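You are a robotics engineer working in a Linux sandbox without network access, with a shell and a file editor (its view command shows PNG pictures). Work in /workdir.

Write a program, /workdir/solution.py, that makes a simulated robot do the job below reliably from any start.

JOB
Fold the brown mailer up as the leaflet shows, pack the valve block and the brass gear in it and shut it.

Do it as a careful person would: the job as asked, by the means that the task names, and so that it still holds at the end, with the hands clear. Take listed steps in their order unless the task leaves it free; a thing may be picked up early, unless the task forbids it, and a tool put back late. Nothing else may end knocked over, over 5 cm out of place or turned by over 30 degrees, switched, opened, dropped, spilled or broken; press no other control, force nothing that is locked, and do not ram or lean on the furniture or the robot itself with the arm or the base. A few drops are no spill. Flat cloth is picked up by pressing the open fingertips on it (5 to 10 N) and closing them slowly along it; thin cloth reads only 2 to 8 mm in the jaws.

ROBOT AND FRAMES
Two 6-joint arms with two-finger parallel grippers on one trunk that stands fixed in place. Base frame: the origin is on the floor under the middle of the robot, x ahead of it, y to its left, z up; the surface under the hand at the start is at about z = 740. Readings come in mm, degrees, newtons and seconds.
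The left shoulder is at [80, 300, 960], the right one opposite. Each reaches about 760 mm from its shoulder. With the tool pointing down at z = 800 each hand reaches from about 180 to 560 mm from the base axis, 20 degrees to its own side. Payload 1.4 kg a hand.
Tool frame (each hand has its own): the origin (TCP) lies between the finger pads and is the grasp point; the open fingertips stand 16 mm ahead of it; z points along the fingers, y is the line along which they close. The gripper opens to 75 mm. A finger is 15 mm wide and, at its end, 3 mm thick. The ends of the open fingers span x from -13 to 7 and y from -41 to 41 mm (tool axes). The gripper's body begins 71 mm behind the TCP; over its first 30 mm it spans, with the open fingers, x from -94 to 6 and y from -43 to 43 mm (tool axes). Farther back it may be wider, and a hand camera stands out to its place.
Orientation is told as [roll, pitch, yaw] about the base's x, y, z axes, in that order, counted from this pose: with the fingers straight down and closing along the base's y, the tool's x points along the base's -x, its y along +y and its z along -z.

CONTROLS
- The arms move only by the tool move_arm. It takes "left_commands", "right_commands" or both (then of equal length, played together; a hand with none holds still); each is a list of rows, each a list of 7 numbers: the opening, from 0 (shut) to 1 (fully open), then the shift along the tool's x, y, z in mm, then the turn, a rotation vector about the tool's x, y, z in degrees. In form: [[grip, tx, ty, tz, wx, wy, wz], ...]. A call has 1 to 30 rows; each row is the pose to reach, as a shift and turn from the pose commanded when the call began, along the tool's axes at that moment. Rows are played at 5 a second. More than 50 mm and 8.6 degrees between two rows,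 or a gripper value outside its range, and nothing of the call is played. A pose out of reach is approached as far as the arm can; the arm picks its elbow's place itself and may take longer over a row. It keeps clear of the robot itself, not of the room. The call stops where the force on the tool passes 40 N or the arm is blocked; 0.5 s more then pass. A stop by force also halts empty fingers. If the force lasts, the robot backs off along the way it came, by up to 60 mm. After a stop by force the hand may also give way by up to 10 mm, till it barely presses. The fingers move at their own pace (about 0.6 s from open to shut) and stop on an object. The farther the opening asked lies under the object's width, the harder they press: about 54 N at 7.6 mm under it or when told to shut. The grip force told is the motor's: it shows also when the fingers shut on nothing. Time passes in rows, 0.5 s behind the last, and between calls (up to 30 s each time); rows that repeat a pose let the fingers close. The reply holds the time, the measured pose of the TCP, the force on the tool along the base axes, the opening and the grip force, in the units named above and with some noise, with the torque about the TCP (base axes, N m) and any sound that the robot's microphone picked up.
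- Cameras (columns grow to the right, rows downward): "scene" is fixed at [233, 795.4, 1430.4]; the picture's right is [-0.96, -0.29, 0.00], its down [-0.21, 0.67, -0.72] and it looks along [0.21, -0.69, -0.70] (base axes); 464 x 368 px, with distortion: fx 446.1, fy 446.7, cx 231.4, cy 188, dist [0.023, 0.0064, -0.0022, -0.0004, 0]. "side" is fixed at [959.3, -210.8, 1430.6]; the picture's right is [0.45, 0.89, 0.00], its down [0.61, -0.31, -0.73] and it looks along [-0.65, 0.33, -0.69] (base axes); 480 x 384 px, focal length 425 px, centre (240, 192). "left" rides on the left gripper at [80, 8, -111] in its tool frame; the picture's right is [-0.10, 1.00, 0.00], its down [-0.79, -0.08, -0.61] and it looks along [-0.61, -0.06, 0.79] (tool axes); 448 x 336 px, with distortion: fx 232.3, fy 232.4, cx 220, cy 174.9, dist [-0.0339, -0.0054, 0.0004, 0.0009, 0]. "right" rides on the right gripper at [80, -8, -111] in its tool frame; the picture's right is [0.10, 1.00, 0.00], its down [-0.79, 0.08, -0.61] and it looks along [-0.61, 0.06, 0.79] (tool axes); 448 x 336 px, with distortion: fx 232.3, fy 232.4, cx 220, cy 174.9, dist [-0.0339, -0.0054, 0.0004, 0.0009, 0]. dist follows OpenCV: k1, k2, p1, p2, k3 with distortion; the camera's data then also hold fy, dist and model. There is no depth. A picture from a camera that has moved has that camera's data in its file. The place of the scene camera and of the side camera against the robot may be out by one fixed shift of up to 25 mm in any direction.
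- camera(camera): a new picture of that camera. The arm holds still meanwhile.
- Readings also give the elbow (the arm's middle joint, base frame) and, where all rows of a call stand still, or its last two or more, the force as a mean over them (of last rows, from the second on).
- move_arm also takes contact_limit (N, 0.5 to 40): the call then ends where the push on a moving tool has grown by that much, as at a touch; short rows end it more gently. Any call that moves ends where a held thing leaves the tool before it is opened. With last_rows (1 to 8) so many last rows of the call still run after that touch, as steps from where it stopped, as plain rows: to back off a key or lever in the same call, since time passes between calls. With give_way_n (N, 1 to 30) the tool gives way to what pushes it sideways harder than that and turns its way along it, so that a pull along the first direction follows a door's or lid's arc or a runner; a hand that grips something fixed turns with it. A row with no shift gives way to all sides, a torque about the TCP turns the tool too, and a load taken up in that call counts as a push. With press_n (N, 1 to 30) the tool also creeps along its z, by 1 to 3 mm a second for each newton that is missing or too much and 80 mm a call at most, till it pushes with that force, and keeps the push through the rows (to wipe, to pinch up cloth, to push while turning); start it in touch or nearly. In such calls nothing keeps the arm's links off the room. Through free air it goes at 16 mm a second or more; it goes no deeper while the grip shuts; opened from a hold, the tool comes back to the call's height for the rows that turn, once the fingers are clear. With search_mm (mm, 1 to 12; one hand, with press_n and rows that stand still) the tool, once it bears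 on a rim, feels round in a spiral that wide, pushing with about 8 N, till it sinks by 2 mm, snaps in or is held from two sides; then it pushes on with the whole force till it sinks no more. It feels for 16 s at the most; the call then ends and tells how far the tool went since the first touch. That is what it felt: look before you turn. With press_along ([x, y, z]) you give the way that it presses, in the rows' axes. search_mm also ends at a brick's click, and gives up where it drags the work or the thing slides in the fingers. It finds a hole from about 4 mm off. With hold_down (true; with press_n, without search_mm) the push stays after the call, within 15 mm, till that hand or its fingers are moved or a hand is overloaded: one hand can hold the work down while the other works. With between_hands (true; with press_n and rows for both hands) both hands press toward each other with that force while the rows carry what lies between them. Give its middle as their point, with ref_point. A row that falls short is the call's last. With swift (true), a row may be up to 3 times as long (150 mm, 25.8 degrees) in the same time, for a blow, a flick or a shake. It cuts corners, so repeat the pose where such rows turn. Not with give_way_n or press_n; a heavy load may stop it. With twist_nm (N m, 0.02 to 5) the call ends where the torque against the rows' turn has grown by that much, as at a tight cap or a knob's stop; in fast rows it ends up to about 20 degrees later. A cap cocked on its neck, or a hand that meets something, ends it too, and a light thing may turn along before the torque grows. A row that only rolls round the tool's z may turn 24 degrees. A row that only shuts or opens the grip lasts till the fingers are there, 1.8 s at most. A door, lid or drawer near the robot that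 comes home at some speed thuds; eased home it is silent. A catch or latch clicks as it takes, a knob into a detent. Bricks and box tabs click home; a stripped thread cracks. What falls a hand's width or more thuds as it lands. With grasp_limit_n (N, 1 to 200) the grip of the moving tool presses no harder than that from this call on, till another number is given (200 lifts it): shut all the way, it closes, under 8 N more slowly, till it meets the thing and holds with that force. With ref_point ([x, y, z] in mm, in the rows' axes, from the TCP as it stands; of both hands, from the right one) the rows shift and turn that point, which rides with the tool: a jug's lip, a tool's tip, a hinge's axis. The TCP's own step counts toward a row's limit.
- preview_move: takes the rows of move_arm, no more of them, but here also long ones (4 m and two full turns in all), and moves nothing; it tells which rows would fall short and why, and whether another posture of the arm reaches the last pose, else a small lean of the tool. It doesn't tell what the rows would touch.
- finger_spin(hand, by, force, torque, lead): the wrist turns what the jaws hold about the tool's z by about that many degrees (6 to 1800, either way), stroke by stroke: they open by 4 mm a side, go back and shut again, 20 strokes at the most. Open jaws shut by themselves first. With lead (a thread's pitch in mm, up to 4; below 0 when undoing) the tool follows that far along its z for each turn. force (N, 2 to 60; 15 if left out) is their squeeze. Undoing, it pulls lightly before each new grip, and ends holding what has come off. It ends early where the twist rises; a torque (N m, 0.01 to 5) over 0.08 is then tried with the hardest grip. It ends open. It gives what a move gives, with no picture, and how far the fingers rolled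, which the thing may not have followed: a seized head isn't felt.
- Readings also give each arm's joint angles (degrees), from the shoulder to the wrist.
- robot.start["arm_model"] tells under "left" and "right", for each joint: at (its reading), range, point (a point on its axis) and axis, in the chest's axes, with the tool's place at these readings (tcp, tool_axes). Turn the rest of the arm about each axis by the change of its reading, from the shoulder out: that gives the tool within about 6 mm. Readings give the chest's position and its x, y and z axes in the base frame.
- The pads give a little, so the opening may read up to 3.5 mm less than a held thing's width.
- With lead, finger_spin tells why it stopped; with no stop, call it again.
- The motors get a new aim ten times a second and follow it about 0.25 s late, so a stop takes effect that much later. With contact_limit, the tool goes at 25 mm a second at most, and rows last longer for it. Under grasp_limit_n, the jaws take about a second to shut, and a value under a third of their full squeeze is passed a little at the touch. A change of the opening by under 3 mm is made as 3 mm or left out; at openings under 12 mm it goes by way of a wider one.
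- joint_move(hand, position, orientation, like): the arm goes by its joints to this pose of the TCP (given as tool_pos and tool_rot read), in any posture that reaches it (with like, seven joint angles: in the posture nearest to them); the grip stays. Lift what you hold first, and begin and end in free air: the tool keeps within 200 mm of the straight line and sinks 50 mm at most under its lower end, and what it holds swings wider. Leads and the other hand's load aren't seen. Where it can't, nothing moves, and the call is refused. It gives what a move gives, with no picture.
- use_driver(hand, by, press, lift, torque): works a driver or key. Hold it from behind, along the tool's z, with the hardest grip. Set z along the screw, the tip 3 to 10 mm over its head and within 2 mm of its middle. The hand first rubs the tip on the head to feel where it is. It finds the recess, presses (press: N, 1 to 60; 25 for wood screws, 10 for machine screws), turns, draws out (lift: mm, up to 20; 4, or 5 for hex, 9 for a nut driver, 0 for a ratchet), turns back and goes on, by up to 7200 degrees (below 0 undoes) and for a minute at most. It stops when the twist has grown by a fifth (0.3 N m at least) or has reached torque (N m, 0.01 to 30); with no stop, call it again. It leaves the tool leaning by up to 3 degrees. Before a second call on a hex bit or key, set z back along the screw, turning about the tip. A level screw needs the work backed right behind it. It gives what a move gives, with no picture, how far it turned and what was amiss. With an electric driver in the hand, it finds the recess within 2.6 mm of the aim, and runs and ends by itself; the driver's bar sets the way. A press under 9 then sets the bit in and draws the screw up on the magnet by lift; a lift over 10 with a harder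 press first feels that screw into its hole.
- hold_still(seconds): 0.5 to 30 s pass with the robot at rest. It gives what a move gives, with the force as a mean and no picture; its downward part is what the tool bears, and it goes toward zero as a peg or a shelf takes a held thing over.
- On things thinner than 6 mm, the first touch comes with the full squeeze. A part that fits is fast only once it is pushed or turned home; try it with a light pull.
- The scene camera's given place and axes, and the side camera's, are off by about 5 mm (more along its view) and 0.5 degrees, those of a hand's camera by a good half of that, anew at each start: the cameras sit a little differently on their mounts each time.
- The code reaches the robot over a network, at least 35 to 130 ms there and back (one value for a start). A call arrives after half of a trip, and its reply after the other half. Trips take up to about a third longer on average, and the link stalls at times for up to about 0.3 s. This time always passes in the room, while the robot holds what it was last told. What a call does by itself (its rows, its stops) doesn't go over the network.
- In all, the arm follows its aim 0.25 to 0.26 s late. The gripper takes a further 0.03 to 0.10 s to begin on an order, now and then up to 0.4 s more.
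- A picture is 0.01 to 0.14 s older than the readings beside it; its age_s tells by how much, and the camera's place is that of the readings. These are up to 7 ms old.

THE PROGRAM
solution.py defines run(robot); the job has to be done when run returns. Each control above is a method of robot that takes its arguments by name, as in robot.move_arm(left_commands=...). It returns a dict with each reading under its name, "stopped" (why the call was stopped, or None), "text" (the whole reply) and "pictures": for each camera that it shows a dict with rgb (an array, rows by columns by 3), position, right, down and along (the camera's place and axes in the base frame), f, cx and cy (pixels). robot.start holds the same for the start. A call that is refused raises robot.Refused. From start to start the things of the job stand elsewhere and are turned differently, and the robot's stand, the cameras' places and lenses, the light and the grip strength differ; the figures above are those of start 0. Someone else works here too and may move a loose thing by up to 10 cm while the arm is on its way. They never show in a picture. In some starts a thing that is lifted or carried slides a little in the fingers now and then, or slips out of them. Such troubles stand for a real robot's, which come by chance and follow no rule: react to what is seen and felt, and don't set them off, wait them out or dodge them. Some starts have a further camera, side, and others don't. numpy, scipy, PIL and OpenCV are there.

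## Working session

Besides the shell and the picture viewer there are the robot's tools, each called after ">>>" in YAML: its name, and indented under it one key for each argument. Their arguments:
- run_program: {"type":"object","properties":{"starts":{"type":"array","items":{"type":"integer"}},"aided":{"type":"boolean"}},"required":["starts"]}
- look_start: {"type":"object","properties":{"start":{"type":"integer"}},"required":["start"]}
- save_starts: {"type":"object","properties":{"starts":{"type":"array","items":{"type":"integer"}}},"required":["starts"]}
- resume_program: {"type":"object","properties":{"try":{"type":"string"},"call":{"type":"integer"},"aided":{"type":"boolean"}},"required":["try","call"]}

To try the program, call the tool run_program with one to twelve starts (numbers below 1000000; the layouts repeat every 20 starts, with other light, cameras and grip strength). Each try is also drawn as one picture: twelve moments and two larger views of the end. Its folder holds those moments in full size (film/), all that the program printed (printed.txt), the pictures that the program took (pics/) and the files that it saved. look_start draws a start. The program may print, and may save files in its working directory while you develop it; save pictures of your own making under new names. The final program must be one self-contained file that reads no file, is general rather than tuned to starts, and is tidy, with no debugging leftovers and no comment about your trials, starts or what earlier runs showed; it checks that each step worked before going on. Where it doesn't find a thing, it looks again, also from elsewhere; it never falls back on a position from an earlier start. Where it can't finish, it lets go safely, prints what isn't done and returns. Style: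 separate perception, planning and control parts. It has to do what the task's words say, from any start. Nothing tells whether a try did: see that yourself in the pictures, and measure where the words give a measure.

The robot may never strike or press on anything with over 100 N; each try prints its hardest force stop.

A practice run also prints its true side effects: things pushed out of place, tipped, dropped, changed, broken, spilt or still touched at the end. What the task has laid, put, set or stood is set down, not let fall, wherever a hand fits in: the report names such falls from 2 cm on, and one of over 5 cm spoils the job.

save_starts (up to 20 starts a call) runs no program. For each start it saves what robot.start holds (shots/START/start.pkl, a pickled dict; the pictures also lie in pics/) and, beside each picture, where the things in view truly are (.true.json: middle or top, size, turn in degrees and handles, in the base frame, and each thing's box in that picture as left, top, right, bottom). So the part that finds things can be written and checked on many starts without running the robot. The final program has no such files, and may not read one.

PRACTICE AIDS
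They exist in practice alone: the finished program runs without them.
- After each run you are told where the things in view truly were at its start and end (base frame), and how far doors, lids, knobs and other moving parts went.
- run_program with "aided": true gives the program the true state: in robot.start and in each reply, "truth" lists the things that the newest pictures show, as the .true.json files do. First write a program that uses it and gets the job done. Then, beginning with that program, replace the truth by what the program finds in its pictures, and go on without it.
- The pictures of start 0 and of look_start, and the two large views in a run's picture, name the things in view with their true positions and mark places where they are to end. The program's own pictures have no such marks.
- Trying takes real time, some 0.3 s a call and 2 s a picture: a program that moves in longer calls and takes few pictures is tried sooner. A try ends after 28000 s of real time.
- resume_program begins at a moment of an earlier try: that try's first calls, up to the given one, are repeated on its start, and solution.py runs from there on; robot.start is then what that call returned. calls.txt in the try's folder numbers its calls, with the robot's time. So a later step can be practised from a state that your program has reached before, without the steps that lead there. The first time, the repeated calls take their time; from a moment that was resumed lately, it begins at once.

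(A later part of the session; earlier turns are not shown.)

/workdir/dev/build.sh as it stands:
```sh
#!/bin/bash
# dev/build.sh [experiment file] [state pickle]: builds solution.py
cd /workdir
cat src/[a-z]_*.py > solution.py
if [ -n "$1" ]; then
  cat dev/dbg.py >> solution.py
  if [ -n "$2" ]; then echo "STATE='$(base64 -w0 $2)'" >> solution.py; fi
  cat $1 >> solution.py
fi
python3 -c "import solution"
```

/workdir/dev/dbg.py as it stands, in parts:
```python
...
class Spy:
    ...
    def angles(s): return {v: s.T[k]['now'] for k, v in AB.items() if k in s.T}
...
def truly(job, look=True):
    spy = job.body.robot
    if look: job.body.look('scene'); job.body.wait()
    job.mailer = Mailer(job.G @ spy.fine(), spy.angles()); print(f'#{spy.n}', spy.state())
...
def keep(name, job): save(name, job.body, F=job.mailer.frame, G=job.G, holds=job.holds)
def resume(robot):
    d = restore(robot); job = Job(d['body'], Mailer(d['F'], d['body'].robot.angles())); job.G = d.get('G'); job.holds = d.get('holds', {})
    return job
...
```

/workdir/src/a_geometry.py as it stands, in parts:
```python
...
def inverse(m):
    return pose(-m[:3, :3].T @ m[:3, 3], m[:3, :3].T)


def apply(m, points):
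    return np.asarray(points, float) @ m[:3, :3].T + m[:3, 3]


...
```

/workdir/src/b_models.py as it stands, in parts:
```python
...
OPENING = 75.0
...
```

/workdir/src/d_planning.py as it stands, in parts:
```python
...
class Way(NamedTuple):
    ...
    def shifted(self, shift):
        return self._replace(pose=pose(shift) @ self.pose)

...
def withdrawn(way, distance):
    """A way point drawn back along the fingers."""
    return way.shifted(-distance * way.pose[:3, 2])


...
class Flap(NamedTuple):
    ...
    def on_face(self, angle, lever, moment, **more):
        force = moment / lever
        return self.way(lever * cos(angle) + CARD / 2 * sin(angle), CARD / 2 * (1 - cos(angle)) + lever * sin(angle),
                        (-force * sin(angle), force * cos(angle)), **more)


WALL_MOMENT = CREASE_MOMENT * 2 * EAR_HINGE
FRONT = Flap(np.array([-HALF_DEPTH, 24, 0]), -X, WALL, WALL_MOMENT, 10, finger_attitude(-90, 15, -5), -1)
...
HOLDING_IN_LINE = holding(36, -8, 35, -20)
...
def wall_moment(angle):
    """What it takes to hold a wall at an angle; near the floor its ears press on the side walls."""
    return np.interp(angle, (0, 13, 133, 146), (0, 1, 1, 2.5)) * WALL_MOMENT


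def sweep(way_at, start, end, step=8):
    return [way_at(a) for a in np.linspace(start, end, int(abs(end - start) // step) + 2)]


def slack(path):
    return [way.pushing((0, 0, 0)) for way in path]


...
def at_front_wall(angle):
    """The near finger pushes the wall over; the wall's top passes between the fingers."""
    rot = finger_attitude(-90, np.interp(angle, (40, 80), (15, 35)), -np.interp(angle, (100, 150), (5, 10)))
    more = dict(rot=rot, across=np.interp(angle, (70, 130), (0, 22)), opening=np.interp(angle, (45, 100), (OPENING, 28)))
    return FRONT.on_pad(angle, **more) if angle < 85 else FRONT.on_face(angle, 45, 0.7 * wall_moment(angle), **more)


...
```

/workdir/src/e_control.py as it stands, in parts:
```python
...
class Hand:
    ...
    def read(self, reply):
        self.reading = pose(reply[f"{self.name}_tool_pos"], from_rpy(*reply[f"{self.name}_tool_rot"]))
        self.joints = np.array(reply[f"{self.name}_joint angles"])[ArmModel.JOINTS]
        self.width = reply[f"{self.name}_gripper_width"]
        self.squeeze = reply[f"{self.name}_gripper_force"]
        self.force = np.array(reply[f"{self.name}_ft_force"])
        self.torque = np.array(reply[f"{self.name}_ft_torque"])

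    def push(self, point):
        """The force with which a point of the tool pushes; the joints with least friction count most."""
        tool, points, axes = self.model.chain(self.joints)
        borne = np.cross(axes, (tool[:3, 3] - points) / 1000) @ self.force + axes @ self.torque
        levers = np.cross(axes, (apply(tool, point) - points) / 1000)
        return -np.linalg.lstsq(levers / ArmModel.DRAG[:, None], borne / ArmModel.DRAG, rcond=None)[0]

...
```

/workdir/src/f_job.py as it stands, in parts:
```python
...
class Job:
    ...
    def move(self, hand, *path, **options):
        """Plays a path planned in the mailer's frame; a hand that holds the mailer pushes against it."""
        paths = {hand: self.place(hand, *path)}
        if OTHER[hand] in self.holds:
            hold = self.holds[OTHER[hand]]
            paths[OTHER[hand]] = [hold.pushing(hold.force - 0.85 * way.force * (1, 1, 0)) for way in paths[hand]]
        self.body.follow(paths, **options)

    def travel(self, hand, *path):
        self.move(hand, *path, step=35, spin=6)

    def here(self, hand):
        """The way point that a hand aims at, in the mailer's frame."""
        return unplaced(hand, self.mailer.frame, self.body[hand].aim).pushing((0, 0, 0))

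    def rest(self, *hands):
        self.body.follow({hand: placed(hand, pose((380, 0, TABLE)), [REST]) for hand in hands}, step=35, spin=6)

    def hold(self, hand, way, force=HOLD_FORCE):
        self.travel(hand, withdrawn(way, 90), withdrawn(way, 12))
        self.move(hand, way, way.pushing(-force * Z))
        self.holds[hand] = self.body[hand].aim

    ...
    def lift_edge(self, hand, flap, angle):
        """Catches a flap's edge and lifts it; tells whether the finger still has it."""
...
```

```bash
cd /workdir; python3 - <<'EOF'
p='/workdir/src/d_planning.py'; s=open(p).read()
s=s.replace("FRONT.on_face(angle, 45, 0.7 * wall_moment(angle), **more)","FRONT.on_face(angle, np.interp(angle, (110, 140), (45, 50)), 0.7 * WALL_MOMENT, **more)")
s=s.replace("opening=np.interp(angle, (45, 100), (OPENING, 28))","opening=np.interp(angle, (45, 100), (OPENING, 24))")
open(p,'w').write(s)
EOF
cat > dev/x10.py <<'EOF'
def main(robot):
    job = resume(robot); body = job.body; spy = body.robot; see = lambda **k: truly(job)
    job.rest('left'); job.travel('right', withdrawn(HOLDING_IN_LINE, 90).shifted((-30, 0, 20))); job.hold('right', HOLDING_IN_LINE, 16); see()
    job.lift_edge('left', FRONT, 80); see(front=38); start = 38; hand = 'left'
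    entry = slack([at_front_wall(start)])[0]
    job.move(hand, entry.shifted(-10 * X), entry, *sweep(at_front_wall, start, 132)); keep('s6', job)
    for a in range(136, 186, 4):
        job.move(hand, at_front_wall(a - 2), at_front_wall(a)); H = body['left']
        print(a, apply(inverse(job.mailer.frame) @ H.pose, H.aim.point), H.push(H.aim.point), round(np.linalg.norm(H.force)), spy.angles()['front'], spy.angles()['left front ear'])
        if np.linalg.norm(H.force) > 33: break
    job.move(hand, *slack(sweep(at_front_wall, a, 80))); job.travel(hand, job.here(hand).shifted((0, 10, 70))); see(); keep('s7', job)
EOF
dev/build.sh dev/x10.py runs/037_start17/s3.pkl
```

```text
(no output)
```

>>> resume_program:
  try: "037_start17"
  call: 97
  aided: true

```text
start 17: the program ran to its end; ended at 213 s after 28 calls; force stops 0; side effects: mailer is still touched; picture: runs/050_start17/film.png
truly, at the start (base frame, mm): brown mailer middle [379.0, 4.0, 741.0], turned -98.0 degrees; valve block middle [484.0, 325.0, 748.0], turned -75.0 degrees; brown mailer inside top [383.0, 3.0, 743.0], turned -98.0 degrees; brass gear middle [558.0, -288.0, 748.0], turned 89.0 degrees; brown mailer right inner wall middle [351.0, -194.0, 741.0], turned to 0.0 degrees (shut 90.0, open 0.0); brown mailer left inner wall middle [406.0, 201.0, 741.0], turned to 0.0 degrees (shut 90.0, open 0.0); brown mailer right wall top middle [356.0, -160.0, 741.0], turned to 0.0 degrees (shut 90.0, open 0.0); brown mailer left wall top middle [402.0, 167.0, 741.0], turned to 0.0 degrees (shut 90.0, open 0.0); brown mailer right outer wall middle [360.0, -125.0, 741.0], turned to -0.0 degrees (shut 90.0, open 0.0); brown mailer right front ear middle [276.0,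 -103.0, 741.0], turned to -0.0 degrees (shut 90.0, open 0.0); brown mailer left front ear middle [310.0, 135.0, 741.0], turned to -0.0 degrees (shut 90.0, open 0.0)
truly, at the end (base frame, mm): brown mailer middle [367.0, 0.0, 741.0], turned -91.0 degrees; valve block middle [484.0, 325.0, 748.0], turned -75.0 degrees; brown mailer inside top [371.0, 0.0, 743.0], turned -91.0 degrees; brass gear middle [558.0, -288.0, 748.0], turned 89.0 degrees; brown mailer back wall middle [449.0, -1.0, 761.0], turned to 38.5 degrees (shut 90.0, open 0.0); brown mailer front wall middle [314.0, 0.0, 773.0], turned to 95.3 degrees (shut 90.0, open 0.0); brown mailer right back ear middle [446.0, -121.0, 760.0], turned to 0.0 degrees (shut 90.0, open 0.0); brown mailer lid middle [516.0, -2.0, 815.0], turned to 0.0 degrees (shut 90.0, open 0.0); brown mailer left back ear middle [441.0, 116.0, 769.0], turned to 27.1 degrees (shut 90.0, open 0.0); brown mailer right outer wall middle [366.0, -130.0, 742.0], turned to 0.0 degrees (shut 90.0, open 0.0); brown mailer left front ear middle [298.0, 114.0, 773.0], turned to -43.1 degrees (shut 90.0, open 0.0); brown mailer left outer wall middle [368.0, 130.0, 742.0], turned to 0.0 degrees (shut 90.0, open 0.0); brown mailer right front ear middle [296.0, -113.0, 773.0], turned to -43.1 degrees (shut 90.0, open 0.0); brown mailer right lid wing middle [515.0, -112.0, 815.0], turned to 0.0 degrees (shut 90.0, open 0.0); brown mailer right wall top middle [366.0, -165.0, 742.0], turned to 0.2 degrees (shut 90.0, open 0.0); brown mailer left lid wing middle [517.0, 109.0, 815.0], turned to 0.0 degrees (shut 90.0, open 0.0)
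truly, parts that move: brown mailer right inner wall turns from 90 (shut) to 0 (open) degrees: 0 at the start, 0 to 0 on the way, 0 at the end; brown mailer left inner wall turns from 90 (shut) to 0 (open) degrees: 0 at the start, 0 to 0 on the way, 0 at the end; brown mailer right wall top turns from 90 (shut) to 0 (open) degrees: 0 at the start, 0 to 0.2 on the way, 0.2 at the end; brown mailer left wall top turns from 90 (shut) to 0 (open) degrees: 0 at the start, 0 to 0.2 on the way, 0.2 at the end; brown mailer right outer wall turns from 90 (shut) to 0 (open) degrees: -0 at the start, -0 to -0 on the way, 0 at the end; brown mailer right front ear turns from 90 (shut) to 0 (open) degrees: -0 at the start, -78.9 to -0 on the way, -43.1 at the end; brown mailer left front ear turns from 90 (shut) to 0 (open) degrees: -0 at the start, -78.9 to -0 on the way, -43.1 at the end; brown mailer left outer wall turns from 90 (shut) to 0 (open) degrees: 0 at the start, 0 to 0 on the way, 0 at the end
#103 367.4 -0.6 y-0.3 t0 B=39 lbe=27
#109 367.2 -0.4 y-0.6 t0 F=39 B=39 lbe=27
SAVED s6 110
136 [-20.6  42.   39.3] [ 8.2 -1.3 -7.5] 10 136.3 -2.7
140 [-19.   41.7  37.5] [ 7.6 -1.6 -9.7] 11 139.1 -7.6
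144 [-17.   41.7  34.6] [  7.7  -3.8 -13.6] 15 142.9 -16.0
148 [-15.5  42.2  32.1] [  6.5  -2.7 -14.5] 15 145.9 -23.9
152 [-14.4  41.9  29.9] [  8.1  -2.9 -15.3] 17 148.7 -32.8
156 [-12.2  41.9  26.2] [  5.4  -3.6 -13.4] 13 153.7 -52.0
160 [-10.3  41.5  21.9] [  6.   -3.1 -12.2] 14 159.4 -71.2
164 [-10.1  41.6  20.1] [  6.4  -4.7 -18.7] 19 160.7 -76.1
168 [-10.6  40.6  18.6] [  7.9  -7.9 -24.5] 28 161.7 -78.9
172 [-12.7  41.   14.5] [  7.1  -8.5 -28.8] 32 161.9 -78.8
176 [-13.2  41.   13.4] [  7.3 -12.4 -35.6] 40 162.2 -78.8
#125 367.2 -0.2 y-0.6 t0 F=95 B=38 lfe=-43 lbe=27 rfe=-43
SAVED s7 125
```

```bash
cd /workdir && ls dev src runs | head -120 && wc -l src/*.py
```

```text
dev:
an1.py
an2.py
an3.py
an4.py
base.py
blank.png
build.sh
c1.py
c2.py
calib.pkl
chk.py
d1.py
d2.py
dbg.py
dry.py
e1.py
e2.py
e3.py
e4.py
e5.py
e6.py
e7.py
fit0.py
geo.py
m_scene0.png
m_scene1.png
m_side.png
m_side0.png
m_side1.png
mont.py
s0_left.png
s0_right.png
s0_scene.png
s0_side.png
seq.py
sum.py
t.png
x1.py
x10.py
x11.py
x2.py
x3.py
x4.py
x5.py
x6.py
x7.py
x8.py
x9.py

runs:
002_start17
003_start17
004_start17
005_start17
006_start17
007_start17
008_start17
009_start18
010_start17
011_start17
012_start17
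013_start10
013_start17
014_start17
015_start17
016_start10
016_start17
017_start10
017_start17
018_start17
019_start17
020_start17
021_start17
022_start17
023_start17
024_start17
025_start17
026_start17
027_start17
028_start17
029_start17
030_start17
031_start17
032_start17
033_start17
034_start17
035_start17
036_start17
037_start17
038_start17
039_start17
040_start17
041_start17
042_start17
043_start17
044_start17
045_start17
046_start17
047_start17
048_start17
049_start17
050_start17

src:
a_geometry.py
b_models.py
c_perception.py
d_planning.py
e_control.py
f_job.py
  109 src/a_geometry.py
  168 src/b_models.py
  153 src/c_perception.py
  235 src/d_planning.py
  140 src/e_control.py
  125 src/f_job.py
  930 total
```

```bash
cd /workdir && cat src/a_geometry.py src/b_models.py
```

```text
"""Fold a roll-end mailer, pack a valve block and a brass gear in it and shut it."""
from typing import NamedTuple

import cv2
import numpy as np
from scipy.optimize import least_squares
from scipy.spatial.transform import Rotation

# ======================================================================
# Geometry: poses are 4 x 4 matrices; lengths are in mm, angles in degrees
# ======================================================================

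HANDS = ("left", "right")
SIDE = {"left": 1, "right": -1}
OTHER = {"left": "right", "right": "left"}
X, Y, Z = np.eye(3)
POINTING_DOWN = np.diag([-1.0, 1.0, -1.0])


def cos(a):
    return np.cos(np.radians(a))


def sin(a):
    return np.sin(np.radians(a))


def unit(v):
    v = np.asarray(v, float)
    return v / np.maximum(np.linalg.norm(v, axis=-1, keepdims=True), 1e-9)


def turn(axis, angle):
    """Rotation matrix about a unit axis."""
    x, y, z = axis
    k = np.array([[0, -z, y], [z, 0, -x], [-y, x, 0]])
    return np.eye(3) + sin(angle) * k + (1 - cos(angle)) * k @ k


def from_rotvec(v):
    angle = np.linalg.norm(v)
    return turn(np.asarray(v) / angle, angle) if angle > 1e-9 else np.eye(3)


def to_rotvec(rot):
    return Rotation.from_matrix(rot).as_rotvec(degrees=True)


def from_rpy(roll, pitch, yaw):
    return turn(Z, yaw) @ turn(Y, pitch) @ turn(X, roll) @ POINTING_DOWN


def to_rpy(rot):
    return Rotation.from_matrix(rot @ POINTING_DOWN).as_euler("xyz", degrees=True)


def pose(position=(0, 0, 0), rot=None):
    m = np.eye(4)
    m[:3, 3] = position
    if rot is not None:
        m[:3, :3] = rot
    return m


def pose_about(point, rot):
    """The motion that turns by rot about a point."""
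    return pose(point - rot @ point, rot)


def small_motion(x):
    """A pose from a shift and a rotation vector."""
    return pose(x[:3], from_rotvec(x[3:]))


def motion_vector(m):
    return np.r_[m[:3, 3], to_rotvec(m[:3, :3])]


def on_table(x, y, yaw, height):
    return pose((x, y, height), turn(Z, yaw))


def between(a, b, share):
    """The pose that lies a share of the way from a to b."""
    spin = to_rotvec(a[:3, :3].T @ b[:3, :3])
    return pose(a[:3, 3] + share * (b[:3, 3] - a[:3, 3]), a[:3, :3] @ from_rotvec(share * spin))


def inverse(m):
    return pose(-m[:3, :3].T @ m[:3, 3], m[:3, :3].T)


def apply(m, points):
    return np.asarray(points, float) @ m[:3, :3].T + m[:3, 3]


def nearest_rotation(m):
    u, _, vt = np.linalg.svd(m)
    return u @ vt


def yaw_of(m):
    return np.degrees(np.arctan2(m[1, 0], m[0, 0]))


def wrap(angle, period=360.0):
    return (angle + period / 2) % period - period / 2


# ======================================================================
# Models of the mailer and of the robot
# ======================================================================
# The mailer's frame lies in the middle of its floor panel, on the table:
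# u (x) points to the lid, v (y) to the left, z up.

TABLE = 740.0
CARD = 3.0
HALF_DEPTH, HALF_WIDTH = 56.5, 98.2
WALL = 62.7
EAR_HINGE, EAR = 95.0, 52.0
LID, HALF_LID, TUCK = 109.8, 86.7, 58.0
WALL_TOP, INNER_WALL = 6.7, 60.0
SIDE_REACH = HALF_WIDTH + WALL + 0.5 + WALL_TOP + INNER_WALL


def _mirrored(half):
    return half + [(u, -v) for u, v in reversed(half)]


def _blank():
    """name -> (parent, point on the crease, crease axis, outline in the flat blank)"""
    d, top = HALF_DEPTH, HALF_DEPTH + WALL
    notch = [(-top, 10), (-top + 7, 7), (-top + 10, 0.1)]
    panels = {
        "floor": (None, None, None, _mirrored([(-d, HALF_WIDTH), (d, HALF_WIDTH)])),
        "front": ("floor", (-d, 0), Y, _mirrored(notch[::-1] + [(-top, 95), (-d, 95)])),
        "back": ("floor", (d, 0), -Y, _mirrored([(d, 95), (top, 95)])),
        "lid": ("back", (top, 0), -Y, _mirrored([(top, HALF_LID), (229, HALF_LID)])),
        "tuck": ("lid", (229, 0), -Y, _mirrored([(229, 82), (269, 82), (277, 79), (283, 73), (286, 64)])),
    }
    ear = [(59.5, 95), (59.5, 147), (102, 147), (116.5, 123), (117.5, 95)]
    wing = [(121, HALF_LID), (124, 100), (135, 116), (149, 129), (169, 141), (204, 141), (222, HALF_LID)]
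    outer = [(-57.5, HALF_WIDTH), (-57.5, 161.4), (57.5, 161.4), (57.5, HALF_WIDTH)]
    rim = [(-54.5, 161.4), (-54.5, 168.1), (54.5, 168.1), (54.5, 161.4)]
    edge = [(52, 228), (40.5, 228), (38, 231), (22, 231), (19.5, 228)]
    inner = [(-54.5, 168.1), (54.5, 168.1)] + edge + [(-u, v) for u, v in reversed(edge)]
    for hand, s in SIDE.items():
        for name, parent, hinge, outline in (
                ("front ear", "front", EAR_HINGE, [(-u, v) for u, v in ear]),
                ("back ear", "back", EAR_HINGE, ear),
                ("wing", "lid", HALF_LID, wing),
                ("outer", "floor", HALF_WIDTH, outer),
                ("rim", f"{hand} outer", 161.4, rim),
                ("inner", f"{hand} rim", 168.1, inner)):
            panels[f"{hand} {name}"] = (parent, (0, s * hinge), s * X, [(u, s * v) for u, v in outline])
    return panels


PANELS = _blank()
CREASES = [name for name in PANELS if name != "floor"]
OUTLINES = {name: np.array([(u, v, CARD / 2) for u, v in p[3]]) for name, p in PANELS.items()}


class Mailer:
    """Where the mailer lies and how far each crease is folded."""

    def __init__(self, frame, angles=None):
        self.frame = frame
        self.angles = dict.fromkeys(CREASES, 0.0)
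        self.angles.update(angles or {})

    def folded(self, angles):
        return Mailer(self.frame, {**self.angles, **angles})

    def panel_poses(self):
        """name -> motion that takes the flat blank's points of that panel to the base frame"""
        poses = {"floor": self.frame}
        for name in CREASES:
            parent, point, axis, _ = PANELS[name]
            poses[name] = poses[parent] @ pose_about(np.array([*point, CARD / 2]), turn(axis, self.angles[name]))
        return poses


class ArmModel:
    """Forward and inverse kinematics of one arm."""

    JOINTS = [0, 1, 3, 4, 5, 6]
    STIFFNESS = np.array([200, 190, 200, 14.5, 14.5, 6.5])  # N m / rad, motors and links together
    DRAG = np.array([0.6, 1.6, 1.3, 0.22, 0.22, 0.08])  # N m of friction
    FRICTION = np.array([0.05, 0.22, 0.16, 0.6, 0.65, 0.55])  # degrees by which a moving joint trails

    def __init__(self, model, chest):
        self.at, self.range, points, axes = (np.array(model[k], float)[self.JOINTS]
                                             for k in ("at", "range", "point", "axis"))
        self.points, self.axes = points + chest, unit(axes)
        self.tool = pose(np.add(model["tcp"], chest), nearest_rotation(np.array(model["tool_axes"]).T))

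    def chain(self, joints):
        """The tool's pose and each joint's point and axis."""
        m, points, axes = np.eye(4), [], []
        for point, axis, angle in zip(self.points, self.axes, joints - self.at):
            points.append(apply(m, point))
            axes.append(m[:3, :3] @ axis)
            m = m @ pose_about(point, turn(axis, angle))
        return m @ self.tool, np.array(points), np.array(axes)

    def deflection(self, joints, point, force):
        """By how much the joints must be told to go further, so that a point pushes with a force."""
        _, points, axes = self.chain(joints)
        return np.degrees(np.cross(axes, (point - points) / 1000) @ force / self.STIFFNESS)

    def links(self, joints):
        """Convex pieces that hold the arm's links and its camera."""
        tool, points, _ = self.chain(joints)
        stick = [apply(tool, _cuboid((-20, 100), (-22, 22), (-140, -105)))]
        ball = 42 * np.vstack([np.eye(3), -np.eye(3), _cuboid(*[(-0.65, 0.65)] * 3)])
        return stick + [np.vstack([a + ball, b + ball]) for a, b in zip(points[1:], points[2:])]

    def solve(self, goal, joints=None):
        """Joint angles for a tool pose, and by how much they miss it."""
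        joints = self.at.copy() if joints is None else np.array(joints, float)
        for _ in range(40):
            tool, points, axes = self.chain(joints)
            error = np.r_[goal[:3, 3] - tool[:3, 3], 200 * np.radians(to_rotvec(goal[:3, :3] @ tool[:3, :3].T))]
            if np.linalg.norm(error) < 0.05:
                break
            jac = np.vstack([np.cross(axes, tool[:3, 3] - points).T, 200 * axes.T])
            step = np.degrees(np.linalg.solve(jac.T @ jac + 25 * np.eye(6), jac.T @ error))
            joints = np.clip(joints + step * min(1.0, 25 / np.abs(step).max()), *self.range.T)
        return joints, np.linalg.norm(error)


class Calibration:
    """How an arm and its camera truly stand against what the motors read."""

    SPREAD = np.array([0.6, 0.5, 0.6, 0.8, 1.1, 1.0, 2.0, 2.0, 2.0, 0.3, 0.3, 0.3])
    SAG = np.array([0, 0, 0.004, 0.005, 0.002, 0])
    WEIGHT_AT = np.array([-30.0, 0, -110])

    def __init__(self, model, errors=np.zeros(12)):
        """errors: six joint offsets, then the camera's shift and turn on its mount"""
        self.model, self.errors = model, errors

    def offsets(self, joints):
        """True joint angles less those read."""
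        tool, points, axes = self.model.chain(joints)
        return self.errors[:6] + self.SAG * (np.cross(apply(tool, self.WEIGHT_AT) - points, -Z) * axes).sum(1)

    def correction(self, joints):
        """The motion from the tool's pose as read to its true pose."""
        return self.model.chain(joints + self.offsets(joints))[0] @ inverse(self.model.chain(joints)[0])

    def camera(self, joints, reported):
        return self.correction(joints) @ reported @ small_motion(self.errors[6:])


def _cuboid(x, y, z):
    return np.array([(a, b, c) for a in x for b in y for c in z], float)


# Sections through a finger: z in the tool's frame, x of its sloping back, thickness.
FINGER = [(16, -5, 3), (-10, -26, 6), (-37, -50, 17), (-58, -90, 28), (-71, -90, 29)]
TIP = np.array([0.5, 0.0, 16.0])
OPENING = 75.0
CAMERA_AT, CAMERA_ALONG = np.array([80.0, 0, -111]), np.array([-0.61, 0, 0.79])


def hand_parts(width):
    """Convex pieces of a hand in its tool frame."""
    parts = []
    for s in (1, -1):
        sections = [_cuboid((back, 6), (s * width / 2, s * (width / 2 + thick)), (z,)) for z, back, thick in FINGER]
        parts += [np.vstack(pair) for pair in zip(sections, sections[1:])]
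    return parts + [_cuboid((-90, 6), (-30, 30), (-71, -61)), _cuboid((-94, 6), (-45, 45), (-101, -71)),
                    _cuboid((-73, -13), (-30, 30), (-200, -101))]
```

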